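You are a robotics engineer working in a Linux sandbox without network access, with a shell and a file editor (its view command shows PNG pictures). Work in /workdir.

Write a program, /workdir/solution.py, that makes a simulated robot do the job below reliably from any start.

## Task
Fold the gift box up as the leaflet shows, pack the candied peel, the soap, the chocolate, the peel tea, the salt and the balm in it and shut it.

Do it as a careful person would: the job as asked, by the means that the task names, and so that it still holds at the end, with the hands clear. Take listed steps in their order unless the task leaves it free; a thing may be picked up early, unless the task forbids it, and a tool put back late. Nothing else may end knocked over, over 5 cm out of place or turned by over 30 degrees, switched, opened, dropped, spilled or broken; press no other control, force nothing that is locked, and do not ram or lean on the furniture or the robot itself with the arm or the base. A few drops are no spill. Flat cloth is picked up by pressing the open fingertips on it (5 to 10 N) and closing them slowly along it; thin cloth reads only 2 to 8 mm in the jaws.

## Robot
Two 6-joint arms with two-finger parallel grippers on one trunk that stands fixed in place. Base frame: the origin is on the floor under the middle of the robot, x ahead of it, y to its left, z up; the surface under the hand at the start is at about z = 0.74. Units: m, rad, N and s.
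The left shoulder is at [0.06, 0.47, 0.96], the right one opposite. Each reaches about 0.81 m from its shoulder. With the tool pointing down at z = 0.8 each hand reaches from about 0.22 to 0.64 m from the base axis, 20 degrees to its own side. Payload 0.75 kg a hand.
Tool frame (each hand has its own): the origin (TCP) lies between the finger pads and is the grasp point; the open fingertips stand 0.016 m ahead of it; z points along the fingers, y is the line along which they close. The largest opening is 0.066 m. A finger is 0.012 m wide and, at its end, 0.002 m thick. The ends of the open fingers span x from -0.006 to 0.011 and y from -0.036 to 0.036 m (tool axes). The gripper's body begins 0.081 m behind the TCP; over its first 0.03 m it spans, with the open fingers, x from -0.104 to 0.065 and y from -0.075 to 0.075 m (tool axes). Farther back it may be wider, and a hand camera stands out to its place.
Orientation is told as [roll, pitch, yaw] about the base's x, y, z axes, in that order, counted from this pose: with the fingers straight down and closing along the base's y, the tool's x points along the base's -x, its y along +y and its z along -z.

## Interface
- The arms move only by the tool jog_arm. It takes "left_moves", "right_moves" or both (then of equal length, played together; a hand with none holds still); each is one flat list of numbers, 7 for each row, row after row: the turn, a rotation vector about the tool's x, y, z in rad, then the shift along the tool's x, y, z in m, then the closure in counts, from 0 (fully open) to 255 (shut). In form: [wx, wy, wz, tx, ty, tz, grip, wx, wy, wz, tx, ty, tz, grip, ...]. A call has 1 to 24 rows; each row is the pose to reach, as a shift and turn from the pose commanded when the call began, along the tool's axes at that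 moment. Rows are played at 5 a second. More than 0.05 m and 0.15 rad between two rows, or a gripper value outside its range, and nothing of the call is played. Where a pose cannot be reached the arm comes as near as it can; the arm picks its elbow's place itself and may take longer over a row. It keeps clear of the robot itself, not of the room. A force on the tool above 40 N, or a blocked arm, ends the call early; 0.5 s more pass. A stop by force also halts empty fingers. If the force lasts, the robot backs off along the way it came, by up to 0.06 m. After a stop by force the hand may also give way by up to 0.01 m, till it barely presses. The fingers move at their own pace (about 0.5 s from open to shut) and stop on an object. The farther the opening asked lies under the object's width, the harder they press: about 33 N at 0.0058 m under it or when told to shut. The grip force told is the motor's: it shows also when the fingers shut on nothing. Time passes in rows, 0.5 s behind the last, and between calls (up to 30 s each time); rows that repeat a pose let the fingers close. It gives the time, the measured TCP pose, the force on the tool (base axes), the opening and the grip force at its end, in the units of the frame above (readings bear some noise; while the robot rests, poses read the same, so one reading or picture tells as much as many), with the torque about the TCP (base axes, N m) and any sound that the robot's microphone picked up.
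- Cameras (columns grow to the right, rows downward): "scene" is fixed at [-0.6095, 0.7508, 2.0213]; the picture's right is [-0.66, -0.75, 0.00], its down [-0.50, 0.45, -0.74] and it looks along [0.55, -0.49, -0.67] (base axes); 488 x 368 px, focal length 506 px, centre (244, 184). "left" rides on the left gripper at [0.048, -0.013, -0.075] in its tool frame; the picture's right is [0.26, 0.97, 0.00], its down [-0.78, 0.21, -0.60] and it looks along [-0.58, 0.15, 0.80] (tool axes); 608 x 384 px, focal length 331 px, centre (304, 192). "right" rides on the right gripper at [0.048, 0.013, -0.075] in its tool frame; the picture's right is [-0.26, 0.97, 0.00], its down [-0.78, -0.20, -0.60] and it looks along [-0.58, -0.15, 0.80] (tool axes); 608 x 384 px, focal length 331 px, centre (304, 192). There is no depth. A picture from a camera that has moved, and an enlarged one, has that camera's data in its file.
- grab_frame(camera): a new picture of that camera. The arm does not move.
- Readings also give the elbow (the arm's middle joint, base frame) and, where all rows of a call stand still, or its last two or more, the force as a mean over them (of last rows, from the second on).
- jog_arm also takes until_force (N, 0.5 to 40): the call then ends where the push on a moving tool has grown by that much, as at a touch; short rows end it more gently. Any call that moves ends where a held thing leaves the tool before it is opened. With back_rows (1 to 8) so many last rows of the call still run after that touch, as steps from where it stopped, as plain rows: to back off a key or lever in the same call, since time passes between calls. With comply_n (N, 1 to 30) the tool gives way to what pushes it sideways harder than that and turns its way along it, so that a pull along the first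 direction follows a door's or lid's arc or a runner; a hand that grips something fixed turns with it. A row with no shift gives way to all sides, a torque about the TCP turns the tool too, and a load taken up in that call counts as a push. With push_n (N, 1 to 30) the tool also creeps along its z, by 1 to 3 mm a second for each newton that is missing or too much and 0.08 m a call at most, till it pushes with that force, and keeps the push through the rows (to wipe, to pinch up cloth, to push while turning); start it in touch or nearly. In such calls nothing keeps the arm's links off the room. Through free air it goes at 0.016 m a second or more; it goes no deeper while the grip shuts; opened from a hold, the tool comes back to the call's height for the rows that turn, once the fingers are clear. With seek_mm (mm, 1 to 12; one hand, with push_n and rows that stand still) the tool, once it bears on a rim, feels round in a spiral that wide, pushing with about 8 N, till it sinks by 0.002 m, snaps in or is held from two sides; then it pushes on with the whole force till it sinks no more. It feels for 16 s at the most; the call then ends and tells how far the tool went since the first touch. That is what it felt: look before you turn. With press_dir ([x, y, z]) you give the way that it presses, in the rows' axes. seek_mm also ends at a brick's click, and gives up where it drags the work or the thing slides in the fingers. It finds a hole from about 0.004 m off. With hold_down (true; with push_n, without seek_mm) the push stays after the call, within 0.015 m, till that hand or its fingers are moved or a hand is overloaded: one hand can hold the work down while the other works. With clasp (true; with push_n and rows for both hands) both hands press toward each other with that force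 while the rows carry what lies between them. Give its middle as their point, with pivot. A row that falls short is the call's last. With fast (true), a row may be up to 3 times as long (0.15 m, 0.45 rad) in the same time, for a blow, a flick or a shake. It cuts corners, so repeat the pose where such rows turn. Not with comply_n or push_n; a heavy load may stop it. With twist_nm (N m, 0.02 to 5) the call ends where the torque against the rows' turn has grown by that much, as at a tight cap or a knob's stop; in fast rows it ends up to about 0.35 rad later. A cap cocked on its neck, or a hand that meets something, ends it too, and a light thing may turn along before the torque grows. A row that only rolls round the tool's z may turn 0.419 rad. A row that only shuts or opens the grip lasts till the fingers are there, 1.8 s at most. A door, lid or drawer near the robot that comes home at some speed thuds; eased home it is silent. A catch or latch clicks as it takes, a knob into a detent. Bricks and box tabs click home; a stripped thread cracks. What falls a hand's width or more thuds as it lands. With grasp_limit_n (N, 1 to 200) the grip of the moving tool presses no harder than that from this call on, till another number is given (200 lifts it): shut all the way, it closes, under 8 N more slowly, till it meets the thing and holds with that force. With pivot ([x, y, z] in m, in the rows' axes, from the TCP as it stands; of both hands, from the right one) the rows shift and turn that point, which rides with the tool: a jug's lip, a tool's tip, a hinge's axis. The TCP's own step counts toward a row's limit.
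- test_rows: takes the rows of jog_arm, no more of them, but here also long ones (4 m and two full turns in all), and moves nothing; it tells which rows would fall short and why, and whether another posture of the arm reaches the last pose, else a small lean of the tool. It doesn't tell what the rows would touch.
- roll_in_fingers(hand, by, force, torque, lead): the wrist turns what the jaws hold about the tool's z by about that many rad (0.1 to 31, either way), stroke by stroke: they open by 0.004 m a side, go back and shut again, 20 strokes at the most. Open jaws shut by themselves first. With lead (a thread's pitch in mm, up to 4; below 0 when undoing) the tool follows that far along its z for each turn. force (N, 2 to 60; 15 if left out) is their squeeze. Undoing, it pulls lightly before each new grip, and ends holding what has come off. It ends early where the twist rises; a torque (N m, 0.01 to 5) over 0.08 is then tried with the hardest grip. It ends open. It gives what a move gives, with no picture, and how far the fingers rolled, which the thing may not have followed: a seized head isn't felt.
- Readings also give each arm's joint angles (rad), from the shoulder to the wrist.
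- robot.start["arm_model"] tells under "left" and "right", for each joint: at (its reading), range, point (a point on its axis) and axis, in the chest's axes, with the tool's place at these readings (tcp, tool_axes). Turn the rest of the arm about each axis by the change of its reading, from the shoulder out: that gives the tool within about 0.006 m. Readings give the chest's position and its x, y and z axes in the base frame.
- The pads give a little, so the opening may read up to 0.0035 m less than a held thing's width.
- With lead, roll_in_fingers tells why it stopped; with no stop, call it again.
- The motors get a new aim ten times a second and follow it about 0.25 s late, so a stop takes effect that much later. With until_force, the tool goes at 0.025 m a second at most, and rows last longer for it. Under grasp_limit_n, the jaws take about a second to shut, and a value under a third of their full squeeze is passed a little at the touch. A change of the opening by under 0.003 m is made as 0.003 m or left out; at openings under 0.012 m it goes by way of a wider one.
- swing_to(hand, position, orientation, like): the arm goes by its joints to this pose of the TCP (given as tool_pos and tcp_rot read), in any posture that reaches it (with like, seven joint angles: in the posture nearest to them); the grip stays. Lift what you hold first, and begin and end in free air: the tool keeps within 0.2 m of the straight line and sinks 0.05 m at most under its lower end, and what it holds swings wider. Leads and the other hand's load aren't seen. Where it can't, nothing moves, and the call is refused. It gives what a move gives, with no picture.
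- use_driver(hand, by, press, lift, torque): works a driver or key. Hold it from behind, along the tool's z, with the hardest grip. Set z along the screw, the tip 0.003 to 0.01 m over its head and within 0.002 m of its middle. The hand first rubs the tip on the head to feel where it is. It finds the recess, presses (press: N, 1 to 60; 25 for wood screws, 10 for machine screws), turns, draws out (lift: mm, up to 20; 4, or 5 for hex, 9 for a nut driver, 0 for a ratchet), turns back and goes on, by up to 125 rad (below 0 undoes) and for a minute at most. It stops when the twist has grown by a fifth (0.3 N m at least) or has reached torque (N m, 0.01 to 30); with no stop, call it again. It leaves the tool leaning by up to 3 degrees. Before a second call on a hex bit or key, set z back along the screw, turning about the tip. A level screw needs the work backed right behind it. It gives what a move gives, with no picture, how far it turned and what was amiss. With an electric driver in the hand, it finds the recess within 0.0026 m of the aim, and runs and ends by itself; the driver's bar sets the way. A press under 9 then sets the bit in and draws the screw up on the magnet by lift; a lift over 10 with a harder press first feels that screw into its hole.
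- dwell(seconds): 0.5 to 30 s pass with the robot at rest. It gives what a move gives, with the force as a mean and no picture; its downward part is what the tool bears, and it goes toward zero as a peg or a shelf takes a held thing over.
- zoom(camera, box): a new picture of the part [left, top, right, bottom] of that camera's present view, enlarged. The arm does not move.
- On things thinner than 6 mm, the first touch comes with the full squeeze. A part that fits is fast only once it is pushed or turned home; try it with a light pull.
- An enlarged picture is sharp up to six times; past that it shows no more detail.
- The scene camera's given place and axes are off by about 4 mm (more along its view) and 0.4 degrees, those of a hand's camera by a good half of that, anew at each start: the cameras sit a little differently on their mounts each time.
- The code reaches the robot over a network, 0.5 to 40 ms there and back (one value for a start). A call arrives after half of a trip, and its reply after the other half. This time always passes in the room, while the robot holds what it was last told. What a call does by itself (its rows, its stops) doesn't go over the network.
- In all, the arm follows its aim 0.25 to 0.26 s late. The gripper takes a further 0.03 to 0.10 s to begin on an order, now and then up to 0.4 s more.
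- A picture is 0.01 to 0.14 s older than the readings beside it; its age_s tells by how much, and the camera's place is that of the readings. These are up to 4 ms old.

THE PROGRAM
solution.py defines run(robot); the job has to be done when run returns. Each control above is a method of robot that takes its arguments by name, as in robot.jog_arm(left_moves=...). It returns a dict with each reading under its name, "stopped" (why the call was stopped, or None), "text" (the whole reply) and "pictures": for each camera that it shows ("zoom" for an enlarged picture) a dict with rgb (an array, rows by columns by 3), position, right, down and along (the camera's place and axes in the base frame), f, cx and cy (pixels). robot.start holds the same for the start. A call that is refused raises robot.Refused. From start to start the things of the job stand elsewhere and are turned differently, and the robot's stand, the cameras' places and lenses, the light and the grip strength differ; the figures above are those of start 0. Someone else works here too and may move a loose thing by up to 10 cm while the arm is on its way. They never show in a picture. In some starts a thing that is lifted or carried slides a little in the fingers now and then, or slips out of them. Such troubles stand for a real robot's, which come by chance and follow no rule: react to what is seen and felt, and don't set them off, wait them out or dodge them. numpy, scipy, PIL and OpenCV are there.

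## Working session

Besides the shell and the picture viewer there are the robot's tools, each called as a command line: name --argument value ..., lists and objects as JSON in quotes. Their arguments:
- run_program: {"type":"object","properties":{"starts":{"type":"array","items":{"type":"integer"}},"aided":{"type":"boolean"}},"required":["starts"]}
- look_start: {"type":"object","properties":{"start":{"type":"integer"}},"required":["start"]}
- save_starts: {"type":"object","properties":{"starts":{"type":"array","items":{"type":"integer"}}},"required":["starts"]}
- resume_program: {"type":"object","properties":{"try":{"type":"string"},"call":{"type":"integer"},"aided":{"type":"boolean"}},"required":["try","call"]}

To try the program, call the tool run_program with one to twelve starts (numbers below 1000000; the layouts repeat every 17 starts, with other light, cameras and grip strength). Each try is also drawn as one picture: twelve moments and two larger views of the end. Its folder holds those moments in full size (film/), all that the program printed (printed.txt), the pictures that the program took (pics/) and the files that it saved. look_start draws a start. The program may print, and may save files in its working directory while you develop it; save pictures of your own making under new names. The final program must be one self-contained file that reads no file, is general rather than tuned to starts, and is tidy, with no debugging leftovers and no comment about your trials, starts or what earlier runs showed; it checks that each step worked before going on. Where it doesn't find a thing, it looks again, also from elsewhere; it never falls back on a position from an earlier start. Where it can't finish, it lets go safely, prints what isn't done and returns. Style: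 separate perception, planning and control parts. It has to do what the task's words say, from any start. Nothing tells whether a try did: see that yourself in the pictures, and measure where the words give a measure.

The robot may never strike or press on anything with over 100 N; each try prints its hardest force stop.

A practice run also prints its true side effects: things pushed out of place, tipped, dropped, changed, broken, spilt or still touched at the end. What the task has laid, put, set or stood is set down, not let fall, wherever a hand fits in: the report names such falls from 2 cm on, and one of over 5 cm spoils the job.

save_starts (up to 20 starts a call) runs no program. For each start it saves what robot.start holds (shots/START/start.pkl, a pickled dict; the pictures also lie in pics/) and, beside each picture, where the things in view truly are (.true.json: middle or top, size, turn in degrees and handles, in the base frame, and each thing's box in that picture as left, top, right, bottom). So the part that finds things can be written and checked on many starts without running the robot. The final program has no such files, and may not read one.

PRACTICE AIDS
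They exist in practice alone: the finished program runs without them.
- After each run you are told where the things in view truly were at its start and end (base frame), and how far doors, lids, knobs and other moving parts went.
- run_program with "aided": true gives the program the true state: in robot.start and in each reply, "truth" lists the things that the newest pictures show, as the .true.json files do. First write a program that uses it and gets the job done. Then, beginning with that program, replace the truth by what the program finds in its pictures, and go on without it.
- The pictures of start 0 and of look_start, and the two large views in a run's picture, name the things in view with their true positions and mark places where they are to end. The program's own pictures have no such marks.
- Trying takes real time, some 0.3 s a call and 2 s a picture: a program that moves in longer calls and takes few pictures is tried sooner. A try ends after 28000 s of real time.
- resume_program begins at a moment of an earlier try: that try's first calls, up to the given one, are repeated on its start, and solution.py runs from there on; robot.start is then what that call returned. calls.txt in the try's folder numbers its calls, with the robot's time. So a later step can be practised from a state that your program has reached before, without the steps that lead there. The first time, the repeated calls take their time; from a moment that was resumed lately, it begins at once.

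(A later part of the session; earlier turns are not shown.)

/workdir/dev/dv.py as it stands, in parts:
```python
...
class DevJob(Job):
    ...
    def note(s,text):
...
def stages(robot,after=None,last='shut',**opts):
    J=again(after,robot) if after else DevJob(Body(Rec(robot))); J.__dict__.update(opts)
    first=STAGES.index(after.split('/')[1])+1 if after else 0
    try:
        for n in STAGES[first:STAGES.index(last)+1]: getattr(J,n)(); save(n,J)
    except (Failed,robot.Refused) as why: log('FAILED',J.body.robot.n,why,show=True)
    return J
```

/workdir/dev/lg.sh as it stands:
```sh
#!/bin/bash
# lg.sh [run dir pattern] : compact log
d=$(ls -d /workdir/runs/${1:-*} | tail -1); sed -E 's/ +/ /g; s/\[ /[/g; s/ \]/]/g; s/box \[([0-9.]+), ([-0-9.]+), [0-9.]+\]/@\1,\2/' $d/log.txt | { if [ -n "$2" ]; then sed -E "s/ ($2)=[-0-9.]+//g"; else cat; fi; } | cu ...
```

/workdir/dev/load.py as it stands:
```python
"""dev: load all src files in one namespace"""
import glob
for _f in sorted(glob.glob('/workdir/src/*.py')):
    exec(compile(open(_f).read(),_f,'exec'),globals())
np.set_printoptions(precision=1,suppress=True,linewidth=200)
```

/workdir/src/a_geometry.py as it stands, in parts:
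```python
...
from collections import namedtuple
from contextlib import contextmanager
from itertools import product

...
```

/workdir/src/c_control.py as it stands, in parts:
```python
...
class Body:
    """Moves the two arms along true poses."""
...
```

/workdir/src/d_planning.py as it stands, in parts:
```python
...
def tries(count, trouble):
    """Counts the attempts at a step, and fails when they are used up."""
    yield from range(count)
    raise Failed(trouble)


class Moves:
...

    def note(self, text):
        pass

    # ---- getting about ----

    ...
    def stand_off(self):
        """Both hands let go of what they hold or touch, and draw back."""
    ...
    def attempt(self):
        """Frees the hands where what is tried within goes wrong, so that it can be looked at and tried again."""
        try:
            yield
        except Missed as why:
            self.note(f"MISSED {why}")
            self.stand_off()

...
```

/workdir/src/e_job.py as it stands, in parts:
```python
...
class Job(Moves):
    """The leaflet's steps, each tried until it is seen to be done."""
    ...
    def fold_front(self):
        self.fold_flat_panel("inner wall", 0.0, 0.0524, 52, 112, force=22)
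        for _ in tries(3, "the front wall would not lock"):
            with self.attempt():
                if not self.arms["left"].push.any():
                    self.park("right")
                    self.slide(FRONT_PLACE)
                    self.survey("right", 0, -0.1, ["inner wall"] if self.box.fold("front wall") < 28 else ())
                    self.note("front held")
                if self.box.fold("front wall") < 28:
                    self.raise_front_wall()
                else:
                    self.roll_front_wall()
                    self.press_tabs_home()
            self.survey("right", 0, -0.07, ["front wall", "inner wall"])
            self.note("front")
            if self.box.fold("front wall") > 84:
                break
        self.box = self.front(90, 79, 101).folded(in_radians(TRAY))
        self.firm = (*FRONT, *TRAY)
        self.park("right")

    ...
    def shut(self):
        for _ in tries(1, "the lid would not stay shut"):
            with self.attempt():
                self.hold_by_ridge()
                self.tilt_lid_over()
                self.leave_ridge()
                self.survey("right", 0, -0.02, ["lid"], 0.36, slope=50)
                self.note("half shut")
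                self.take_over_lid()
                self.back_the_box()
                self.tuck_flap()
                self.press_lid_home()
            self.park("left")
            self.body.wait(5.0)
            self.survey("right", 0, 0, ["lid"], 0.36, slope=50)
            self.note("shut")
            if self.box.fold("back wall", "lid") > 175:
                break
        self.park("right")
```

View /workdir/runs/074_start11/film.png

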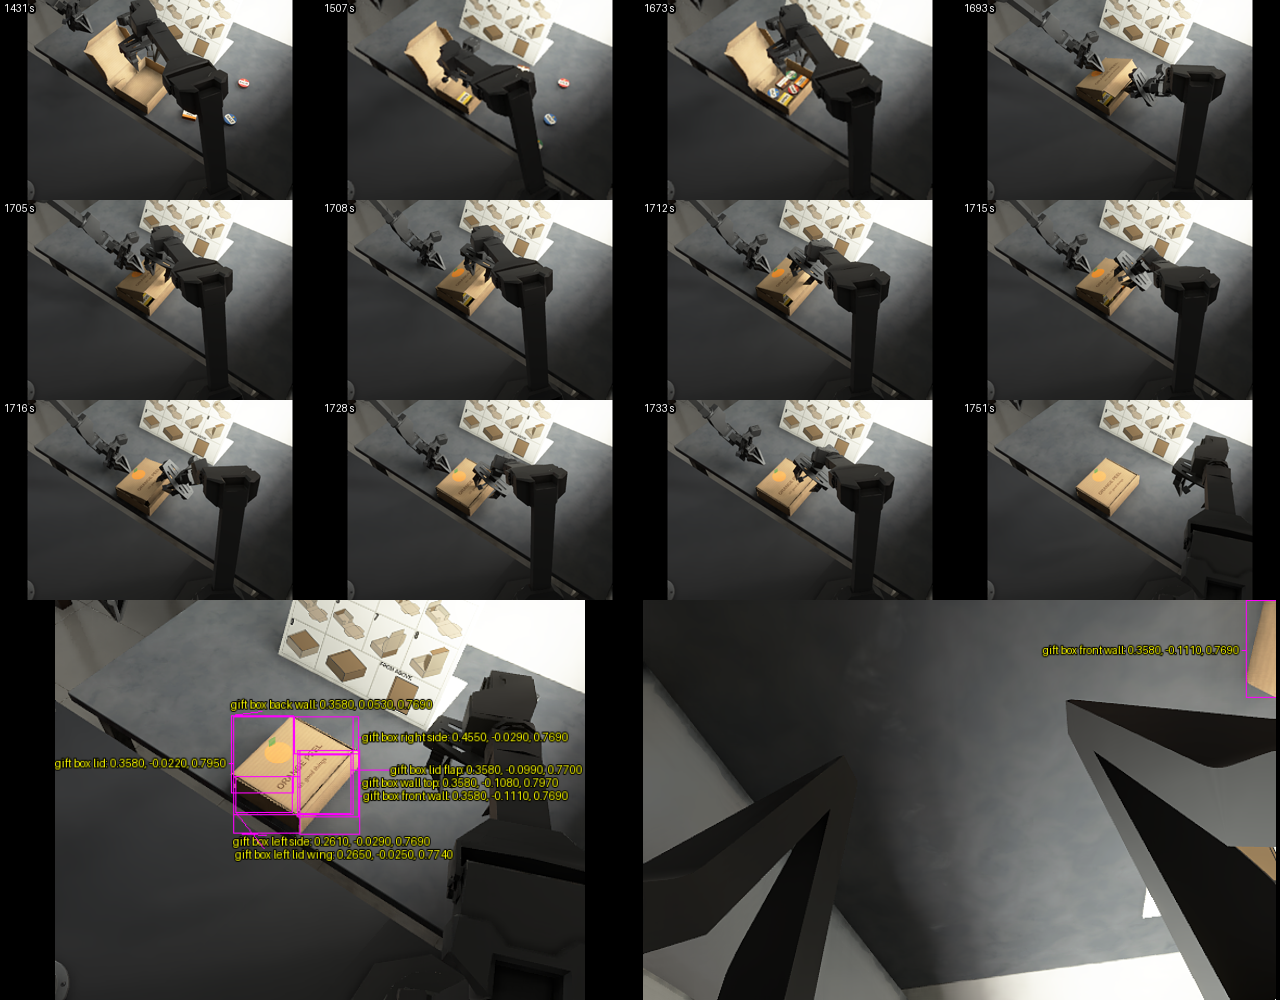

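```bash
cd /workdir && python3 - <<'E'
p='src/e_job.py'; s=open(p).read()
s=s.replace('for _ in tries(1, "the lid would not stay shut")','for _ in tries(3, "the lid would not stay shut")')
s=s.replace('for _ in tries(3, "the front wall would not lock")','for _ in tries(4, "the front wall would not lock")')
s+='''

STEPS = {"finding the flat box": Job.get_bearings, "folding the sides up": Job.fold_sides,
         "squaring the sides": Job.square_sides, "folding the ears in": Job.fold_ears,
         "folding and locking the front wall": Job.fold_front, "creasing the lid's wings and flap": Job.crease_lid,
         "raising the back wall": Job.raise_back_wall, "packing the gifts": Job.pack, "shutting the lid": Job.shut}


def run(robot):
    job, left = Job(Body(robot)), list(STEPS)
    try:
        while left:
            STEPS[left[0]](job)
            del left[0]
        print("The box is folded, packed and shut.")
    except (Failed, robot.Refused) as why:
        print(f"Stopped because {why}. Not done: {', '.join(left)}.")
        with suppress(Failed, robot.Refused):
            job.stand_off()
'''
open(p,'w').write(s)
p='src/a_geometry.py'; s=open(p).read()
s=s.replace("from contextlib import contextmanager\n","from contextlib import contextmanager, suppress\n")
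open(p,'w').write(s)
E
cat > dev/build.py <<'E'
import glob,re,ast,subprocess
s='\n'.join(open(f).read() for f in sorted(glob.glob('/workdir/src/*.py')))
s=s.replace('    def note(self, text):\n        pass\n\n','')
s=re.sub(r'^ *self\.note(_fit|_gift)?\(.*\n','',s,flags=re.M)
s=s.replace('except Missed as why:','except Missed:')
ast.parse(s); assert 'note' not in s
open('/workdir/solution.py','w').write(s)
print(len(s.splitlines()),'lines; long:',[i+1 for i,l in enumerate(s.splitlines()) if len(l)>120])
E
cat > dev/use.sh <<'E'
#!/bin/bash
# use.sh "<args of stages after robot>"
cat > /workdir/solution.py <<F
import sys; sys.path.insert(0,'/workdir/dev')
from dv import *
def run(robot):
    stages(robot,$1)
F
E
chmod +x dev/use.sh; python3 dev/build.py; cp -r src src_v3; dev/use.sh "None"
```

```text
1841 lines; long: [1556, 1691]
```

run_program --starts '[0,3,8,15]' --aided true

```text
start 0: the program ran to its end; ended at 1372 s after 839 calls; force stops 3, the hardest at 59 N; side effects: none; picture: runs/075_start0/film.png
truly, at the start (base frame, m): gift box middle [0.389, 0.055, 0.741], turned 5.0 degrees; candied peel middle [0.307, -0.25, 0.749], turned -78.0 degrees; gift box inside top [0.389, 0.056, 0.743], turned 5.0 degrees; soap middle [0.458, -0.26, 0.749], turned -114.0 degrees; chocolate middle [0.572, -0.211, 0.748], turned -71.0 degrees; peel tea middle [0.346, -0.36, 0.749], turned -88.0 degrees; salt middle [0.421, -0.405, 0.749], turned -118.0 degrees; balm middle [0.502, -0.364, 0.748], turned -120.0 degrees; gift box left side middle [0.265, 0.044, 0.741], turned to -0.0 degrees (shut 90.0, open 0.0); gift box front wall middle [0.398, -0.054, 0.741], turned to -0.0 degrees (shut 90.0, open 0.0); gift box left front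 ear middle [0.274, -0.063, 0.741], turned to -0.0 degrees (shut 90.0, open 0.0); gift box wall top middle [0.401, -0.085, 0.741], turned to -0.0 degrees (shut 90.0, open 0.0); gift box back wall middle [0.38, 0.163, 0.741], turned to -0.0 degrees (shut 90.0, open 0.0); gift box inner wall middle [0.403, -0.115, 0.741], turned to -0.0 degrees (shut 90.0, open 0.0); gift box left back ear middle [0.256, 0.151, 0.741], turned to 0.0 degrees (shut 90.0, open 0.0); gift box right side middle [0.512, 0.065, 0.741], turned to 0.0 degrees (shut 90.0, open 0.0)
truly, at the end (base frame, m): gift box middle [0.343, 0.048, 0.742], turned 4.0 degrees; candied peel middle [0.307, -0.25, 0.749], turned -78.0 degrees; gift box inside top [0.343, 0.05, 0.743], turned 4.0 degrees; soap middle [0.458, -0.26, 0.749], turned -114.0 degrees; chocolate middle [0.572, -0.211, 0.748], turned -71.0 degrees; peel tea middle [0.346, -0.36, 0.749], turned -88.0 degrees; salt middle [0.421, -0.405, 0.749], turned -118.0 degrees; balm middle [0.502, -0.364, 0.748], turned -120.0 degrees; gift box left lid wing middle [0.215, 0.257, 0.742], turned to 0.6 degrees (shut 90.0, open 0.0); gift box lid middle [0.329, 0.261, 0.741], turned to 0.0 degrees (shut 90.0, open 0.0); gift box lid flap middle [0.322, 0.36, 0.742], turned to 0.1 degrees (shut 90.0, open 0.0); gift box left back ear middle [0.27, 0.123, 0.77], turned to 87.0 degrees (shut 90.0, open 0.0); gift box back wall middle [0.336, 0.157, 0.742], turned to -0.0 degrees (shut 90.0, open 0.0); gift box right back ear middle [0.405, 0.133, 0.77], turned to 86.8 degrees (shut 90.0, open 0.0); gift box right lid wing middle [0.441, 0.272, 0.742], turned to 0.0 degrees (shut 90.0, open 0.0); gift box left side middle [0.246, 0.042, 0.769], turned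 to 88.8 degrees (shut 90.0, open 0.0)
truly, parts that move: gift box left side turns from 90 (shut) to 0 (open) degrees: -0 at the start, -0 to 146.4 on the way, 88.8 at the end; gift box front wall turns from 90 (shut) to 0 (open) degrees: -0 at the start, -5 to 90.6 on the way, 89.6 at the end; gift box left front ear turns from 90 (shut) to 0 (open) degrees: -0 at the start, -23.5 to 154.3 on the way, 89.6 at the end; gift box wall top turns from 90 (shut) to 0 (open) degrees: -0 at the start, -0.1 to 80.4 on the way, 78.9 at the end; gift box back wall turns from 90 (shut) to 0 (open) degrees: -0 at the start, -1.5 to 1.3 on the way, -0 at the end; gift box inner wall turns from 90 (shut) to 0 (open) degrees: -0 at the start, -0.1 to 130.2 on the way, 100.2 at the end; gift box left back ear turns from 90 (shut) to 0 (open) degrees: 0 at the start, -23.8 to 155.6 on the way, 87 at the end; gift box right side turns from 90 (shut) to 0 (open) degrees: 0 at the start, 0 to 150.6 on the way, 88.8 at the end
CKPT get_bearings 50 box [0.389, 0.055, 0.741] y5 t0 
  STOP 108 stopped in row 4 (left hand): the force on the tool passed its limit at 40 N (the readings
[109] MISSED the left hand met something: (442.4,96.6,6.3) LS=48 sh=0.99 | box [0.462, 0.105, 0.741] y8 t0 LS=19.5 LW=0.7
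  STOP 216 stopped in row 4 (left hand): the force on the tool passed its limit at 45 N (the readings
[217] MISSED the left hand met something: (386.1,204.3,0.1) RS=4 LS=78 sh=0.98 | box [0.406, 0.199, 0.741] y1 t0 RS=4 RBE=1.2
CKPT fold_sides 288 box [0.38, 0.196, 0.742] y6 t0 RS=79.3 LS=76.2 RBE=-0.8 LW=0.7
CKPT square_sides 348 box [0.372, 0.214, 0.742] y0 t0 RS=89.5 LS=87 LBE=-9.7 RFE=-17.7 LFE=-9.4
CKPT fold_ears 448 box [0.365, 0.217, 0.742] y2 t0 RS=87.8 LS=87.7 RBE=86.8 LBE=87 RFE=87.2 LFE=87.1
  SOUND 574 click, click
CKPT fold_front 585 box [0.354, 0.034, 0.742] y3 t0 RS=88.8 LS=88.8 LBE=87 RFE=89.6 LFE=89.6 FW=89.6 WT=78.9 IW=100.2
[588] MISSED the left fingers did not come down on the card: (350.0,29.9,2.8) RS=89 LS=89 RBE=91 LBE=87 RFE=90 LFE=90 FW=90 WT=79 IW=101 sh=0.99 | box [0.354, 0.034, 0.742] y3 t0 LS=88.8 LBE=87 RFE=89.6 LFE=89.6 FW=89.6 WT=78.9 IW=100.2
  STOP 607 stopped in row 3 (left hand): the force on the tool passed its limit at 59 N (the readings
[608] MISSED the left hand met something: (348.7,30.0,2.3) RS=89 LS=89 RBE=91 LBE=87 RFE=90 LFE=90 FW=90 WT=79 IW=101 sh=0.99 | box [0.344, 0.048, 0.742] y4 t0 LS=88.8 RBE=86.8 LBE=87
FAILED 839 the left lid wing would not fold

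start 3: the program ran to its end; ended at 1992 s after 1242 calls; force stops 2, the hardest at 48 N; side effects: none; picture: runs/075_start3/film.png
truly, at the start (base frame, m): gift box middle [0.419, 0.076, 0.741], turned -19.0 degrees; candied peel middle [0.336, -0.234, 0.749], turned -115.0 degrees; gift box inside top [0.42, 0.078, 0.743], turned -19.0 degrees; soap middle [0.477, -0.219, 0.749], turned -124.0 degrees; chocolate middle [0.555, -0.181, 0.748], turned -68.0 degrees; peel tea middle [0.368, -0.338, 0.749], turned -103.0 degrees; salt middle [0.475, -0.369, 0.749], turned -107.0 degrees; balm middle [0.556, -0.395, 0.748], turned -84.0 degrees; gift box front wall middle [0.384, -0.027, 0.741], turned to -0.0 degrees (shut 90.0, open 0.0); gift box wall top middle [0.374, -0.056, 0.741], turned to -0.0 degrees (shut 90.0, open 0.0); gift box inner wall middle [0.364, -0.085, 0.741], turned to -0.0 degrees (shut 90.0, open 0.0); gift box left front ear middle [0.267, 0.015, 0.741], turned to -0.0 degrees (shut 90.0, open 0.0); gift box left side middle [0.302, 0.117, 0.741], turned to 0.0 degrees (shut 90.0, open 0.0); gift box right front ear middle [0.501, -0.066, 0.741], turned to -0.0 degrees (shut 90.0, open 0.0); gift box right side middle [0.537, 0.036, 0.741], turned to 0.0 degrees (shut 90.0, open 0.0); gift box back wall middle [0.455, 0.18, 0.741], turned to -0.0 degrees (shut 90.0, open 0.0)
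truly, at the end (base frame, m): gift box middle [0.355, -0.021, 0.741], turned -2.0 degrees; candied peel middle [0.411, -0.049, 0.752], turned 180.0 degrees; gift box inside top [0.355, -0.019, 0.743], turned -2.0 degrees; soap middle [0.301, -0.047, 0.752], turned 180.0 degrees; chocolate middle [0.359, 0.013, 0.751], turned -1.0 degrees; peel tea middle [0.418, 0.007, 0.752], turned -98.0 degrees; salt middle [0.298, 0.008, 0.752], turned -120.0 degrees; gift box wall top middle [0.353, -0.099, 0.797], turned to 78.1 degrees (shut 90.0, open 0.0); gift box front wall middle [0.353, -0.103, 0.769], turned to 89.6 degrees (shut 90.0, open 0.0); gift box inner wall middle [0.353, -0.095, 0.771], turned to 101.0 degrees (shut 90.0, open 0.0); gift box back wall middle [0.357, 0.062, 0.769], turned to 87.8 degrees (shut 90.0, open 0.0); gift box left back ear middle [0.29, 0.059, 0.769], turned to 89.8 degrees (shut 90.0, open 0.0); gift box right back ear middle [0.424, 0.056, 0.769], turned to 89.8 degrees (shut 90.0, open 0.0); gift box lid middle [0.355, -0.014, 0.794], turned to 94.1 degrees (shut 90.0, open 0.0); gift box left side middle [0.258, -0.018, 0.769], turned to 89.6 degrees (shut 90.0, open 0.0); gift box right side middle [0.452, -0.023, 0.769], turned to 89.6 degrees (shut 90.0, open 0.0)
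truly, parts that move: gift box front wall turns from 90 (shut) to 0 (open) degrees: -0 at the start, -2.7 to 90.6 on the way, 89.6 at the end; gift box wall top turns from 90 (shut) to 0 (open) degrees: -0 at the start, -0.2 to 79.9 on the way, 78.1 at the end; gift box inner wall turns from 90 (shut) to 0 (open) degrees: -0 at the start, -0 to 130.7 on the way, 101 at the end; gift box left front ear turns from 90 (shut) to 0 (open) degrees: -0 at the start, -16.9 to 155.5 on the way, 89.6 at the end; gift box left side turns from 90 (shut) to 0 (open) degrees: 0 at the start, 0 to 143.7 on the way, 89.6 at the end; gift box right front ear turns from 90 (shut) to 0 (open) degrees: -0 at the start, -39.6 to 150.5 on the way, 89.6 at the end; gift box right side turns from 90 (shut) to 0 (open) degrees: 0 at the start, 0 to 151 on the way, 89.6 at the end; gift box back wall turns from 90 (shut) to 0 (open) degrees: -0 at the start, -1 to 90.5 on the way, 87.8 at the end
CKPT get_bearings 50 box [0.419, 0.076, 0.741] y-19 t0 
  STOP 198 stopped in row 5 (left hand): the force on the tool passed its limit at 48 N (the readings
[199] MISSED the left hand met something: (382.8,203.2,-0.5) LS=77 sh=0.98 | box [0.404, 0.197, 0.741] y-1 t0 RS=0.9 LS=76.3 RBE=1.2 LBE=-1.1
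CKPT fold_sides 294 box [0.359, 0.198, 0.742] y2 t0 RS=75.6 LS=75.5 LBE=-1.1
CKPT square_sides 352 box [0.364, 0.211, 0.742] y0 t0 RS=89.7 LS=85.6 LBE=-5.2 RFE=-18.6 LFE=-5
CKPT fold_ears 440 box [0.357, 0.215, 0.742] y2 t0 RS=88.2 LS=86.2 RBE=86.5 LBE=87 RFE=87.2 LFE=87.3
  SOUND 582 click, click
CKPT fold_front 594 box [0.361, 0.035, 0.742] y4 t0 RBE=86.5 LBE=87 WT=78.4
  STOP 761 stopped in row 2 (left hand): the force on the tool passed its limit at 46 N (the readings
[762] MISSED the left hand met something: (420.9,32.9,2.3) RS=89 LS=89 RBE=93 LBE=88 RFE=90 LFE=90 FW=90 WT=79 IW=101 LW=34 sh=0.99 | box [0.427, 0.029, 0.742] y2 t0 LS=88.8 RBE=86.5 LBE=86.9 LW=87.7
CKPT crease_lid 977 box [0.42, 0.022, 0.742] y7 t0 LS=88.7 RBE=86.4 LBE=86.9 RW=92.3 LW=87.6 FLAP=59.3
CKPT raise_back_wall 1032 box [0.357, -0.018, 0.741] y0 t0 LFE=89.6 FW=89.6 WT=78.2 IW=100.9 LID=11.7 RW=92.3 LW=87.6 FLAP=59
CKPT pack 1202 box [0.355, -0.019, 0.741] y-2 t0 LS=88.6 LBE=84.9 RFE=89.6 LFE=89.8 FW=89.6 WT=78.2 IW=100.9 FLAP=59
CKPT shut 1242 box [0.355, -0.021, 0.741] y-2 t0 LBE=89.8 RFE=89.6 LFE=89.6 FW=89.6 WT=78.1 IW=101 BW=87.8 FLAP=85.8

start 8: the program ran to its end; ended at 1428 s after 889 calls; force stops 2, the hardest at 46 N; side effects: none; picture: runs/075_start8/film.png
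truly, at the start (base frame, m): gift box middle [0.42, 0.064, 0.741], turned 25.0 degrees; candied peel middle [0.322, -0.166, 0.749], turned -49.0 degrees; gift box inside top [0.419, 0.066, 0.743], turned 25.0 degrees; soap middle [0.422, -0.227, 0.749], turned -117.0 degrees; chocolate middle [0.535, -0.246, 0.748], turned -99.0 degrees; peel tea middle [0.304, -0.289, 0.749], turned -80.0 degrees; salt middle [0.431, -0.378, 0.749], turned -131.0 degrees; balm middle [0.665, -0.231, 0.748], turned -74.0 degrees; gift box left side middle [0.307, 0.013, 0.741], turned to 0.0 degrees (shut 90.0, open 0.0); gift box left back ear middle [0.262, 0.11, 0.741], turned to 0.0 degrees (shut 90.0, open 0.0); gift box left front ear middle [0.352, -0.085, 0.741], turned to -0.0 degrees (shut 90.0, open 0.0); gift box back wall middle [0.374, 0.164, 0.741], turned to -0.0 degrees (shut 90.0, open 0.0); gift box front wall middle [0.465, -0.035, 0.741], turned to -0.0 degrees (shut 90.0, open 0.0); gift box wall top middle [0.478, -0.063, 0.741], turned to -0.0 degrees (shut 90.0, open 0.0); gift box inner wall middle [0.491, -0.09, 0.741], turned to -0.0 degrees (shut 90.0, open 0.0); gift box right side middle [0.532, 0.116, 0.741], turned to 0.0 degrees (shut 90.0, open 0.0)
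truly, at the end (base frame, m): gift box middle [0.416, 0.031, 0.742], turned 2.0 degrees; candied peel middle [0.359, -0.204, 0.749], turned -50.0 degrees; gift box inside top [0.416, 0.032, 0.743], turned 2.0 degrees; soap middle [0.422, -0.227, 0.749], turned -117.0 degrees; chocolate middle [0.535, -0.246, 0.748], turned -99.0 degrees; peel tea middle [0.304, -0.289, 0.749], turned -80.0 degrees; salt middle [0.431, -0.378, 0.749], turned -131.0 degrees; balm middle [0.665, -0.231, 0.748], turned -74.0 degrees; gift box left lid wing middle [0.297, 0.243, 0.752], turned to 30.9 degrees (shut 90.0, open 0.0); gift box lid middle [0.407, 0.244, 0.741], turned to 0.0 degrees (shut 90.0, open 0.0); gift box lid flap middle [0.403, 0.343, 0.742], turned to 0.4 degrees (shut 90.0, open 0.0); gift box left back ear middle [0.345, 0.108, 0.77], turned to 86.4 degrees (shut 90.0, open 0.0); gift box back wall middle [0.411, 0.14, 0.742], turned to -0.0 degrees (shut 90.0, open 0.0); gift box right lid wing middle [0.52, 0.252, 0.742], turned to 0.0 degrees (shut 90.0, open 0.0); gift box right back ear middle [0.48, 0.114, 0.77], turned to 86.1 degrees (shut 90.0, open 0.0); gift box left side middle [0.319, 0.027, 0.769], turned to 88.9 degrees (shut 90.0, open 0.0)
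truly, parts that move: gift box left side turns from 90 (shut) to 0 (open) degrees: 0 at the start, 0 to 145.6 on the way, 88.9 at the end; gift box left back ear turns from 90 (shut) to 0 (open) degrees: 0 at the start, -21.9 to 155.6 on the way, 86.4 at the end; gift box left front ear turns from 90 (shut) to 0 (open) degrees: -0 at the start, -21.6 to 155.1 on the way, 89.6 at the end; gift box back wall turns from 90 (shut) to 0 (open) degrees: -0 at the start, -1.6 to 1.2 on the way, -0 at the end; gift box front wall turns from 90 (shut) to 0 (open) degrees: -0 at the start, -6.3 to 90.5 on the way, 89.6 at the end; gift box wall top turns from 90 (shut) to 0 (open) degrees: -0 at the start, -0.5 to 81.9 on the way, 80.4 at the end; gift box inner wall turns from 90 (shut) to 0 (open) degrees: -0 at the start, -0.1 to 131.4 on the way, 98.8 at the end; gift box right side turns from 90 (shut) to 0 (open) degrees: 0 at the start, 0 to 151.4 on the way, 88.9 at the end
CKPT get_bearings 50 box [0.42, 0.064, 0.741] y25 t0 
  STOP 231 stopped in row 4 (left hand): the force on the tool passed its limit at 46 N (the readings
[232] MISSED the left hand met something: (385.3,204.5,-0.1) LS=78 sh=0.96 | box [0.404, 0.202, 0.742] y0 t0 RBE=1.2
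CKPT fold_sides 368 box [0.37, 0.199, 0.742] y3 t0 RS=79.2 LS=76.7 RBE=-0.8
CKPT square_sides 430 box [0.367, 0.216, 0.742] y0 t0 RS=89.9 LS=86.6 LBE=-8.4 RFE=-19.4 LFE=-8.2
CKPT fold_ears 531 box [0.361, 0.219, 0.742] y2 t0 RS=87 LS=87.2 RBE=86.2 LBE=86.5 RFE=87.3 LFE=86.8 FW=-0.7
  SOUND 678 click, click
CKPT fold_front 690 box [0.357, 0.043, 0.742] y2 t0 RBE=86.1 LBE=86.4 FW=89.6 WT=80.4
  STOP 846 stopped in row 4 (left hand): the force on the tool passed its limit at 41 N (the readings
[847] MISSED the left hand met something: (412.1,27.0,2.0) RS=89 LS=89 RBE=92 LBE=87 RFE=90 LFE=90 FW=90 WT=79 IW=101 LW=9 sh=0.99 | box [0.415, 0.031, 0.742] y3 t0 RS=88.9 LS=88.9 RBE=86.1 LBE=86.4 LW=1
FAILED 889 the left lid wing would not fold

start 15: the program ran to its end; ended at 1731 s after 1109 calls; force stops 1, the hardest at 43 N; side effects: none; picture: runs/075_start15/film.png
truly, at the start (base frame, m): gift box middle [0.409, 0.053, 0.741], turned -34.0 degrees; candied peel middle [0.326, -0.24, 0.749], turned -54.0 degrees; gift box inside top [0.41, 0.054, 0.743], turned -34.0 degrees; soap middle [0.411, -0.225, 0.749], turned -84.0 degrees; chocolate middle [0.552, -0.191, 0.748], turned -80.0 degrees; peel tea middle [0.384, -0.332, 0.749], turned -71.0 degrees; salt middle [0.457, -0.362, 0.749], turned -79.0 degrees; balm middle [0.539, -0.351, 0.748], turned -91.0 degrees; gift box front wall middle [0.347, -0.038, 0.741], turned to -0.0 degrees (shut 90.0, open 0.0); gift box left side middle [0.306, 0.122, 0.741], turned to 0.0 degrees (shut 90.0, open 0.0); gift box left front ear middle [0.246, 0.033, 0.741], turned to -0.0 degrees (shut 90.0, open 0.0); gift box wall top middle [0.33, -0.063, 0.741], turned to -0.0 degrees (shut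 90.0, open 0.0); gift box inner wall middle [0.313, -0.088, 0.741], turned to -0.0 degrees (shut 90.0, open 0.0); gift box back wall middle [0.47, 0.143, 0.741], turned to -0.0 degrees (shut 90.0, open 0.0); gift box left back ear middle [0.366, 0.211, 0.741], turned to 0.0 degrees (shut 90.0, open 0.0); gift box right side middle [0.511, -0.017, 0.741], turned to 0.0 degrees (shut 90.0, open 0.0)
truly, at the end (base frame, m): gift box middle [0.354, -0.023, 0.741], turned -1.0 degrees; candied peel middle [0.41, -0.05, 0.752], turned 178.0 degrees; gift box inside top [0.354, -0.022, 0.743], turned -1.0 degrees; soap middle [0.298, -0.05, 0.752], turned 179.0 degrees; chocolate middle [0.356, 0.01, 0.751], turned 179.0 degrees; peel tea middle [0.41, 0.006, 0.752], turned -99.0 degrees; salt middle [0.302, 0.006, 0.752], turned -96.0 degrees; balm middle [0.36, -0.046, 0.751], turned -105.0 degrees; gift box wall top middle [0.352, -0.102, 0.797], turned to 78.4 degrees (shut 90.0, open 0.0); gift box front wall middle [0.352, -0.105, 0.769], turned to 89.6 degrees (shut 90.0, open 0.0); gift box inner wall middle [0.352, -0.098, 0.771], turned to 100.7 degrees (shut 90.0, open 0.0); gift box back wall middle [0.356, 0.059, 0.769], turned to 87.8 degrees (shut 90.0, open 0.0); gift box left back ear middle [0.288, 0.057, 0.769], turned to 89.8 degrees (shut 90.0, open 0.0); gift box right back ear middle [0.423, 0.053, 0.769], turned to 89.7 degrees (shut 90.0, open 0.0); gift box lid middle [0.354, -0.016, 0.795], turned to 93.5 degrees (shut 90.0, open 0.0); gift box left side middle [0.257, -0.021, 0.769], turned to 89.5 degrees (shut 90.0, open 0.0)
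truly, parts that move: gift box front wall turns from 90 (shut) to 0 (open) degrees: -0 at the start, -5.4 to 90.6 on the way, 89.6 at the end; gift box left side turns from 90 (shut) to 0 (open) degrees: 0 at the start, 0 to 145.9 on the way, 89.5 at the end; gift box left front ear turns from 90 (shut) to 0 (open) degrees: -0 at the start, -22.1 to 156.3 on the way, 89.6 at the end; gift box wall top turns from 90 (shut) to 0 (open) degrees: -0 at the start, -0.2 to 80 on the way, 78.4 at the end; gift box inner wall turns from 90 (shut) to 0 (open) degrees: -0 at the start, -0 to 130.6 on the way, 100.7 at the end; gift box back wall turns from 90 (shut) to 0 (open) degrees: -0 at the start, -1.5 to 90.5 on the way, 87.8 at the end; gift box left back ear turns from 90 (shut) to 0 (open) degrees: 0 at the start, -22.4 to 155.7 on the way, 89.8 at the end; gift box right side turns from 90 (shut) to 0 (open) degrees: 0 at the start, 0 to 151.3 on the way, 88.8 at the end
CKPT get_bearings 50 box [0.409, 0.053, 0.741] y-34 t0 
  STOP 76 stopped in row 2 (left hand): the force on the tool passed its limit at 43 N (the readings
[77] MISSED the left hand met something: (393.4,92.9,-33.7)  sh=0.94 | box [0.391, 0.089, 0.741] y-34 t0 
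CKPT fold_sides 283 box [0.362, 0.2, 0.742] y2 t0 RS=82.4 LS=75.9 LBE=-0.9 LFE=-0.9
CKPT square_sides 328 box [0.363, 0.201, 0.742] y2 t0 RS=89.9 LS=86.7 LBE=-8.6 RFE=-19.6 LFE=-8.4
CKPT fold_ears 429 box [0.358, 0.206, 0.742] y4 t0 RS=87.5 LS=87.3 RBE=86.4 LBE=87.1 RFE=87.4 LFE=87 FW=-1
  SOUND 591 click, click
CKPT fold_front 602 box [0.351, 0.034, 0.742] y3 t0 RBE=86.3 LBE=87.1 WT=78.6
CKPT crease_lid 830 box [0.418, 0.016, 0.742] y6 t0 LS=88.8 RBE=86.3 LBE=87.1 RW=93.6 LW=91.2 FLAP=58.8
CKPT raise_back_wall 887 box [0.354, -0.022, 0.741] y-1 t0 LFE=89.6 FW=89.6 WT=78.5 IW=100.6 LID=12 RW=93.5 LW=91.2 FLAP=58.6
CKPT pack 1068 box [0.354, -0.021, 0.741] y-1 t0 LS=88.7 LBE=85.1 RFE=89.6 LFE=89.6 FW=89.6 WT=78.5 IW=100.6 FLAP=58.6
CKPT shut 1109 box [0.354, -0.023, 0.741] y-1 t0 LBE=89.8 RFE=89.6 LFE=89.6 FW=89.6 WT=78.4 IW=100.7 BW=87.8 FLAP=86.3
```

```bash
cd /workdir; for s in 0 8; do echo "== $s"; dev/lg.sh "075_start$s" 'RBE|LBE|RFE|LFE|FW|WT' | grep -E "level|force|held [0-9]|MISS|touch" | sed -E 's/ sh=[0-9.]+//; s/stopped in row/row/; s/the force on the tool passed its limit//' | cut -c1-130; done
```

```text
== 0
[79] level -1.9 rise 0.38: L w=65.5 sq=0 F=24 e=[2.2 0.2 0.9] | 
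[80] touch: L w=63.1 sq=9 F=22 e=[0.9 -0.3 0.3] | 
[83] held 50 back 10.8 grip 52.2: L w=57.1 sq=5 F=21 e=[-0.3 -0.8 -1.2] | 
[89] left side force 16: (441.1,97.4,6.4) LS=27 | @0.446,0.102 y7 t0 LS=24.8
[95] touch: L w=61.4 sq=9 F=25 e=[-0.6 0.1 0.5] | 
[97] held 82 back 14.9 grip 43.6: L w=49.0 sq=8 F=25 e=[-0.5 -0.2 0.3] | 
[103] left side force 16: (442.4,96.6,6.3) LS=48 | @0.447,0.101 y7 t0 LS=45.4
 STOP 108 row 4 (left hand):  at 40 N (the readings
[109] MISSED the left hand met something: (442.4,96.6,6.3) LS=48 | @0.462,0.105 y8 t0 LS=19.5 LW=0.7
[115] left side force 16: (457.3,100.3,7.2) LS=21 | @0.462,0.105 y8 t0 LS=19.6 LW=0.7
[122] touch: L w=60.7 sq=9 F=20 e=[-0.3 -0.1 0.5] | 
[124] held 72 back 11.7 grip 47.0: L w=50.2 sq=6 F=18 e=[-1.5 -0.7 -0.4] | 
[130] left side force 13: (461.3,99.3,7.1) LS=36 | @0.466,0.104 y8 t0 LS=34.1 LW=0.7
[138] touch: L w=62.4 sq=6 F=21 e=[-0.7 -0.2 0.4] | 
[142] held 139 back 21.0 grip 10.7: L w=10.1 sq=1 F=22 e=[-3.2 -0.2 -1.3] | 
[148] left side force 13: (466.8,96.7,6.7) LS=78 | @0.472,0.102 y7 t0 LS=77.4 LW=0.7
[180] level -1.6 rise 0.85: L w=65.8 sq=0 F=15 e=[0.1 0.5 1.9] | 
[181] touch: L w=65.3 sq=8 F=13 e=[-0.4 0. 1.3] | 
[184] held 50 back 11.1 grip 52.4: L w=51.8 sq=0 F=22 e=[-3.6 0.8 -2.7] | 
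[190] right side force 16: (386.1,204.3,0.1) RS=4 LS=78 | @0.39,0.208 y1 t0 LS=77.3 LW=0.7
[210] level -3.0 rise 2.85: L w=66.0 sq=0 F=28 e=[-0.5 -1.1 9.8] | 
[211] touch: L w=56.2 sq=2 F=38 e=[1.1 -4.9 9.2] | 
[214] held 50 back 11.3 grip 52.6: L w=52.8 sq=0 F=29 e=[-3.1 -4.1 -1.] | 
 STOP 216 row 4 (left hand):  at 45 N (the readings
[217] MISSED the left hand met something: (386.1,204.3,0.1) RS=4 LS=78 | @0.406,0.199 y1 t0 RS=4
[223] right side force 19: (401.4,194.4,-0.1) RS=4 LS=77 | @0.406,0.199 y1 t0 RS=4 LS=76.9 LW=0.7
[230] touch: L w=62.4 sq=8 F=14 e=[0.3 -0. 1.2] | 
[232] held 51 back 6.7 grip 51.6: L w=51.4 sq=0 F=17 e=[-2.3 2.2 -1.7] | 
[238] right side force 16: (396.9,192.3,2.5) RS=15 LS=77 | @0.401,0.196 y3 t0 RS=15.1 LS=76.6
[246] touch: L w=63.6 sq=9 F=14 e=[0.6 0.2 1.1] | 
[248] held 65 back 10.6 grip 49.9: L w=49.9 sq=5 F=20 e=[0.4 3.5 -1.2] | 
[254] right side force 16: (389.3,192.5,4.1) RS=30 LS=77 | @0.393,0.197 y5 t0 RS=30.2 LS=76.4
[262] touch: L w=60.2 sq=9 F=24 e=[0.5 0. 0.9] | 
[264] held 85 back 14.8 grip 41.5: L w=43.0 sq=5 F=19 e=[1.4 3.4 -1.] | 
[270] right side force 16: (379.0,192.1,5.3) RS=44 LS=77 | @0.383,0.197 y6 t0 RS=43.2 LS=76.2
[278] touch: L w=53.5 sq=4 F=27 e=[-2.4 -0.4 0.4] | 
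[282] held 139 back 22.6 grip 11.8: L w=12.5 sq=4 F=22 e=[1. 0.9 -0.8] | 
[288] right side force 16: (376.4,191.2,5.3) RS=80 LS=77 | @0.38,0.196 y6 t0 RS=79.3 LS=76.2 LW=0.7
[463] level -2.6 rise 0.38: L w=57.6 sq=0 F=18 e=[-0.5 0.7 0.7] | 
[464] touch: L w=57.1 sq=9 F=18 e=[-0.4 0.9 0.7] | 
[467] held 46 back 5.2 grip 46.1: L w=54.5 sq=6 F=19 e=[-1.9 2.7 -0.1] | 
[473] inner wall force 22: (361.2,221.2,1.1) RS=89 LS=88 IW=16 | @0.364,0.226 y2 t0 RS=87.8 LS=87.6 IW=16.5
[482] touch: L w=62.9 sq=8 F=18 e=[-0.1 0.1 0.7] | 
[484] held 69 back 14.2 grip 48.6: L w=52.6 sq=6 F=19 e=[-3.2 0.9 -0.5] | 
[490] inner wall force 22: (361.6,225.9,-0.2) RS=89 LS=88 IW=34 | @0.364,0.231 y0 t0 RS=87.8 LS=87.6 IW=33.3
[501] touch: L w=55.9 sq=2 F=13 e=[-0.8 3.7 0.6] | 
[503] held 99 back 21.6 grip 34.9: L w=33.6 sq=0 F=21 e=[-1.4 3.9 -2.7] | 
[509] inner wall force 22: (360.9,229.3,-0.6) RS=89 LS=88 IW=57 | @0.363,0.234 y0 t0 RS=87.8 LS=87.6 IW=56
[588] MISSED the left fingers did not come down on the card: (350.0,29.9,2.8) RS=89 LS=89 IW=101 | @0.354,0.034 y3 t0 LS=88.8 IW=1
 STOP 607 row 3 (left hand):  at 59 N (the readings
[608] MISSED the left hand met something: (348.7,30.0,2.3) RS=89 LS=89 IW=101 | @0.344,0.048 y4 t0 LS=88.8
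[614] left lid wing force 13: (337.1,45.3,3.1) RS=89 LS=89 IW=101 | @0.343,0.048 y4 t0 LS=88.8
[644] level 1.2 rise -0.79: L w=60.0 sq=0 F=5 e=[-5.4 7.7 112.] | 
[645] touch: L w=51.6 sq=0 F=6 e=[-3.7 6. 116.4] | 
[648] held 53 back 13.0 grip 45.8: L w=45.6 sq=0 F=6 e=[0.9 6.2 112.7] | 
[655] left lid wing force 10: (336.6,45.4,3.1) RS=89 LS=89 IW=101 LW=10 | @0.343,0.048 y4 t0 LS=88.8
[669] touch: L w=53.5 sq=0 F=5 e=[-7.8 10.5 113.4] | 
[671] held 64 back 14.1 grip 46.3: L w=47.5 sq=0 F=7 e=[0.8 5.9 112.6] | 
[678] left lid wing force 10: (336.8,45.2,3.2) RS=89 LS=89 IW=101 LW=11 | @0.343,0.048 y4 t0 LS=88.8
[692] touch: L w=53.5 sq=0 F=4 e=[-8.3 11.3 112.9] | 
[694] held 65 back 13.8 grip 45.8: L w=47.5 sq=0 F=6 e=[0.8 6.2 111.8] | 
[701] left lid wing force 13: (336.7,45.3,3.1) RS=89 LS=89 IW=101 LW=11 | @0.343,0.048 y4 t0 LS=88.8
[715] touch: L w=50.9 sq=0 F=5 e=[-8.2 13. 112.] | 
[717] held 65 back 13.3 grip 45.3: L w=45.1 sq=0 F=7 e=[1.6 6.9 110.4] | 
[724] left lid wing force 16: (336.6,45.3,3.1) RS=89 LS=89 IW=101 LW=11 | @0.343,0.048 y4 t0 LS=88.8
[738] touch: L w=50.9 sq=0 F=5 e=[-9.4 12.9 111.2] | 
[740] held 64 back 13.0 grip 45.3: L w=45.1 sq=0 F=6 e=[2.2 6.8 109.7] | 
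[747] left lid wing force 19: (336.6,45.4,3.1) RS=89 LS=89 IW=101 LW=12 | @0.343,0.048 y4 t0 LS=88.8
[761] touch: L w=50.9 sq=0 F=4 e=[-9.2 12.6 111.4] | 
[763] held 65 back 12.7 grip 45.0: L w=44.9 sq=0 F=7 e=[2.6 6.1 109.1] | 
[770] left lid wing force 22: (336.9,45.4,3.2) RS=89 LS=89 IW=101 LW=11 | @0.343,0.048 y4 t0 LS=88.8
[784] touch: L w=50.9 sq=0 F=6 e=[-9.7 12.7 111.3] | 
[786] held 63 back 11.8 grip 44.9: L w=44.9 sq=0 F=7 e=[4.1 5.2 109.3] | 
[793] left lid wing force 25: (336.4,45.3,3.1) RS=89 LS=89 IW=101 LW=12 | @0.343,0.048 y4 t0 LS=88.8
[807] touch: L w=50.9 sq=0 F=5 e=[-8.3 12.2 112.9] | 
[809] held 66 back 13.4 grip 44.9: L w=44.9 sq=0 F=6 e=[4.9 3.8 109.] | 
[816] left lid wing force 28: (336.5,45.3,3.1) RS=89 LS=89 IW=101 LW=13 | @0.343,0.048 y4 t0 LS=88.8
[830] touch: L w=54.0 sq=0 F=5 e=[-9.5 12.9 113.4] | 
[832] held 67 back 14.4 grip 45.3: L w=45.1 sq=0 F=6 e=[5.4 4.7 109.4] | 
[839] left lid wing force 28: (336.6,45.4,3.1) RS=89 LS=89 IW=101 LW=13 | @0.343,0.048 y4 t0 LS=88.8
== 8
[81] level -1.9 rise 0.59: L w=65.9 sq=0 F=25 e=[-0.2 -0.1 0.9] | 
[82] touch: L w=65.2 sq=7 F=20 e=[0.3 -0. 0.5] | 
[85] held 50 back 11.2 grip 52.5: L w=54.0 sq=0 F=19 e=[2.3 0.7 -2.5] | 
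[91] left side force 16: (427.1,94.0,24.5) | @0.429,0.099 y25 t0 
[105] level -2.3 rise 0.36: L w=65.9 sq=0 F=27 e=[-0.2 0.1 0.5] | 
[106] touch: L w=64.1 sq=10 F=23 e=[0.7 0.1 0.4] | 
[109] held 50 back 11.2 grip 52.5: L w=51.0 sq=0 F=21 e=[3.1 1.1 -3.3] | 
[115] left side force 19: (427.0,93.8,24.5) LS=4 | @0.428,0.098 y25 t0 LS=5
[125] touch: L w=59.9 sq=7 F=28 e=[0.4 -0.1 0.2] | 
[127] held 50 back 6.0 grip 51.2: L w=51.7 sq=6 F=26 e=[-3.4 -2.2 -1.4] | 
[133] left side force 22: (427.4,93.9,24.3) LS=25 | @0.429,0.099 y25 t0 LS=24
[142] touch: L w=61.0 sq=9 F=28 e=[-0.2 -0.1 0.2] | 
[146] held 77 back 13.2 grip 45.2: L w=44.2 sq=0 F=26 e=[0.9 -0.9 -2.2] | 
[153] left side force 22: (427.2,93.5,24.2) LS=50 | @0.429,0.098 y25 t0 LS=48.3
[159] touch: L w=55.4 sq=1 F=26 e=[2.6 1.4 0.4] | 
[163] held 139 back 29.9 grip 16.6: L w=16.4 sq=0 F=28 e=[0.6 0.2 -1.5] | 
[169] left side force 22: (432.2,95.1,24.1) LS=78 | @0.434,0.1 y25 t0 LS=77.4
[195] level -1.9 rise 0.77: L w=65.8 sq=0 F=14 e=[0.1 0.6 2.1] | 
[196] touch: L w=65.4 sq=9 F=14 e=[-0.3 -0.1 1.4] | 
[199] held 50 back 11.1 grip 52.4: L w=51.2 sq=0 F=23 e=[-3.7 0.8 -2.8] | 
[205] right side force 16: (385.3,204.5,-0.1) LS=78 | @0.386,0.209 y0 t0 LS=77.4
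[225] level -3.0 rise 2.48: L w=65.9 sq=0 F=23 e=[0.2 -1.8 10.7] | 
[226] touch: L w=55.3 sq=0 F=33 e=[0.7 -4.1 9.8] | 
[229] held 50 back 11.2 grip 52.5: L w=52.2 sq=0 F=30 e=[-3.2 -2.7 -1.4] | 
 STOP 231 row 4 (left hand):  at 46 N (the readings
[232] MISSED the left hand met something: (385.3,204.5,-0.1) LS=78 | @0.404,0.202 y0 t0
[238] right side force 19: (403.0,197.2,-0.8) LS=78 | @0.404,0.202 y0 t0 LS=77.1
[254] level -1.6 rise 0.31: L w=65.9 sq=0 F=16 e=[-0. 0.6 1.8] | 
[255] touch: L w=65.2 sq=7 F=14 e=[-0.4 -0.1 1.] | 
[258] held 50 back 11.2 grip 52.5: L w=50.4 sq=0 F=18 e=[-4.2 0.9 -3.1] | 
[264] right side force 16: (399.1,197.6,-0.7) LS=78 | @0.4,0.202 y0 t0 LS=77.1
[282] level -2.3 rise 0.53: L w=65.7 sq=0 F=18 e=[-0.4 0.6 1.5] | 
[283] touch: L w=60.6 sq=10 F=16 e=[-2.4 -0.3 1.5] | 
[286] held 50 back 11.0 grip 52.4: L w=51.9 sq=0 F=21 e=[-3.5 0.6 -2.7] | 
[292] right side force 19: (392.5,195.9,0.0) RS=5 LS=79 | @0.393,0.2 y0 t0 RS=5.1 LS=77
[302] touch: L w=60.8 sq=8 F=29 e=[0.7 0.1 1.2] | 
[304] held 51 back 5.6 grip 50.6: L w=51.8 sq=5 F=24 e=[1.2 3.3 -0.8] | 
[310] right side force 22: (389.2,196.1,0.8) RS=24 LS=78 | @0.39,0.2 y1 t0 RS=23.5 LS=76.9
[320] touch: L w=60.2 sq=9 F=30 e=[0.7 -0. 1.1] | 
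[322] held 75 back 11.2 grip 45.2: L w=47.7 sq=6 F=26 e=[1.1 2.9 -0.3] | 
[328] right side force 22: (386.1,196.2,1.4) RS=41 LS=77 | @0.387,0.201 y2 t0 RS=41 LS=76.9
[336] touch: L w=55.9 sq=1 F=19 e=[-2.9 0.2 1.1] | 
[341] held 139 back 23.7 grip 12.5: L w=9.7 sq=0 F=30 e=[0.4 1.2 -1.9] | 
[348] right side force 22: (373.0,194.8,2.2) RS=70 LS=77 | @0.374,0.199 y3 t0 RS=69.3 LS=76.7
[356] touch: L w=38.4 sq=2 F=21 e=[-3.2 0.4 1.1] | 
[361] held 139 back 29.0 grip 16.0: L w=16.1 sq=2 F=27 e=[1.1 1.5 -0.7] | 
[368] right side force 22: (368.7,194.3,2.3) RS=80 LS=77 | @0.37,0.199 y3 t0 RS=79.2 LS=76.7
[546] level -2.6 rise 0.38: L w=55.6 sq=0 F=18 e=[-1.2 1.8 0.7] | 
[547] touch: L w=55.2 sq=8 F=17 e=[-1.3 1.5 0.5] | 
[550] held 44 back 3.2 grip 44.7: L w=51.1 sq=5 F=19 e=[-3.1 2.2 -0.3] | 
[556] inner wall force 22: (357.9,223.9,0.6) RS=88 LS=87 IW=16 | @0.359,0.229 y1 t0 RS=87 LS=87.1 IW=17.3
[567] touch: L w=59.6 sq=6 F=12 e=[-2. 2.7 0.3] | 
[569] held 67 back 11.0 grip 47.4: L w=48.9 sq=4 F=20 e=[-5. 1.9 -1.4] | 
[575] inner wall force 22: (355.9,234.3,-0.8) RS=88 LS=87 IW=29 | @0.356,0.239 y0 t0 RS=87 LS=87.1 IW=29.2
[583] touch: L w=53.3 sq=3 F=15 e=[-1.4 5.1 0.4] | 
[585] held 87 back 17.4 grip 40.6: L w=39.1 sq=0 F=20 e=[-3.3 5.2 -2.7] | 
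[591] inner wall force 22: (355.1,238.2,-1.6) RS=88 LS=87 IW=50 | @0.355,0.243 y-1 t0 RS=86.9 LS=87.1 IW=48.9
[599] touch: L w=56.8 sq=0 F=15 e=[-0.2 3. 0.3] | 
[601] held 110 back 32.7 grip 32.7: L w=31.1 sq=0 F=17 e=[-3. 5. -2.4] | 
[607] inner wall force 22: (354.1,247.5,-1.9) RS=88 LS=87 IW=63 | @0.354,0.253 y-1 t0 RS=86.9 LS=87 IW=61.5
[722] level -1.6 rise 0.77: L w=59.6 sq=0 F=24 e=[1.1 -0.7 2.] | 
[723] touch: L w=57.7 sq=9 F=21 e=[0.9 -0. 1.1] | 
[726] held 52 back 12.6 grip 45.6: L w=46.6 sq=0 F=13 e=[2.4 -0.4 -2.] | 
[732] left lid wing force 13: (414.7,27.9,1.9) RS=89 LS=89 IW=101 LW=8 | @0.418,0.032 y2 t0 RS=88.9 LS=88.9
[743] touch: L w=61.0 sq=5 F=26 e=[0.1 -0.2 1.] | 
[745] held 63 back 15.2 grip 47.5: L w=46.8 sq=0 F=15 e=[1.8 -0.5 -1.5] | 
[751] left lid wing force 13: (414.0,27.7,1.9) RS=89 LS=89 IW=101 LW=9 | @0.417,0.032 y3 t0 RS=88.9 LS=88.9
[758] touch: L w=62.2 sq=7 F=27 e=[0.1 -0.3 1.] | 
[760] held 66 back 16.8 grip 47.8: L w=46.1 sq=0 F=17 e=[2.2 -0.3 -1.9] | 
[766] left lid wing force 16: (413.4,27.2,2.0) RS=89 LS=89 IW=101 LW=8 | @0.416,0.031 y3 t0 RS=88.9 LS=88.9
[775] touch: L w=60.3 sq=9 F=28 e=[-0.2 -0.1 1.] | 
[777] held 63 back 14.9 grip 47.4: L w=47.5 sq=0 F=23 e=[2.3 -0.3 -1.4] | 
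[783] left lid wing force 19: (412.7,27.3,1.9) RS=89 LS=89 IW=101 LW=8 | @0.416,0.031 y2 t0 RS=88.9 LS=88.9
[793] touch: L w=60.1 sq=9 F=24 e=[-0.3 -0. 1.] | 
[795] held 62 back 14.8 grip 47.4: L w=46.8 sq=0 F=25 e=[2.3 -0.4 -1.7] | 
[801] left lid wing force 22: (412.4,27.1,1.9) RS=89 LS=89 IW=101 LW=9 | @0.415,0.031 y2 t0 RS=88.9 LS=88.9
[810] touch: L w=58.8 sq=6 F=31 e=[-0.1 -0.1 0.9] | 
[812] held 62 back 13.3 grip 46.4: L w=44.4 sq=0 F=28 e=[2.7 0. -2.2] | 
[818] left lid wing force 25: (412.3,27.3,2.0) RS=89 LS=89 IW=101 LW=7 | @0.415,0.031 y3 t0 RS=88.9 LS=88.9
[828] touch: L w=60.2 sq=9 F=36 e=[0.1 0.2 1.] | 
[830] held 62 back 14.8 grip 47.8: L w=45.6 sq=0 F=31 e=[3.1 -0.1 -2.4] | 
[836] left lid wing force 28: (412.1,27.0,2.0) RS=89 LS=89 IW=101 LW=9 | @0.415,0.031 y3 t0 RS=88.9 LS=88.9 LW=0.7
 STOP 846 row 4 (left hand):  at 41 N (the readings
[847] MISSED the left hand met something: (412.1,27.0,2.0) RS=89 LS=89 IW=101 LW=9 | @0.415,0.031 y3 t0 RS=88.9 LS=88.9 LW=1
[853] left lid wing force 28: (412.7,27.0,1.7) RS=89 LS=89 IW=101 LW=10 | @0.416,0.031 y2 t0 RS=88.9 LS=88.9 LW=1
[862] touch: L w=60.2 sq=9 F=33 e=[-0.3 -0.1 0.8] | 
[864] held 65 back 14.8 grip 46.5: L w=45.4 sq=0 F=28 e=[2.7 -0.4 -2.] | 
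[870] left lid wing force 25: (412.6,27.0,1.8) RS=89 LS=89 IW=101 LW=10 | @0.416,0.031 y2 t0 RS=88.9 LS=88.9 LW=2.1
[881] touch: L w=61.7 sq=7 F=39 e=[0.1 0.2 1.] | 
[883] held 67 back 16.6 grip 47.2: L w=54.0 sq=7 F=38 e=[-0.5 -0.2 0.6] | 
[889] left lid wing force 28: (412.7,26.5,1.8) RS=89 LS=89 IW=101 LW=34 | @0.416,0.031 y2 t0 RS=88.9 LS=88.9 LW=30.9
```

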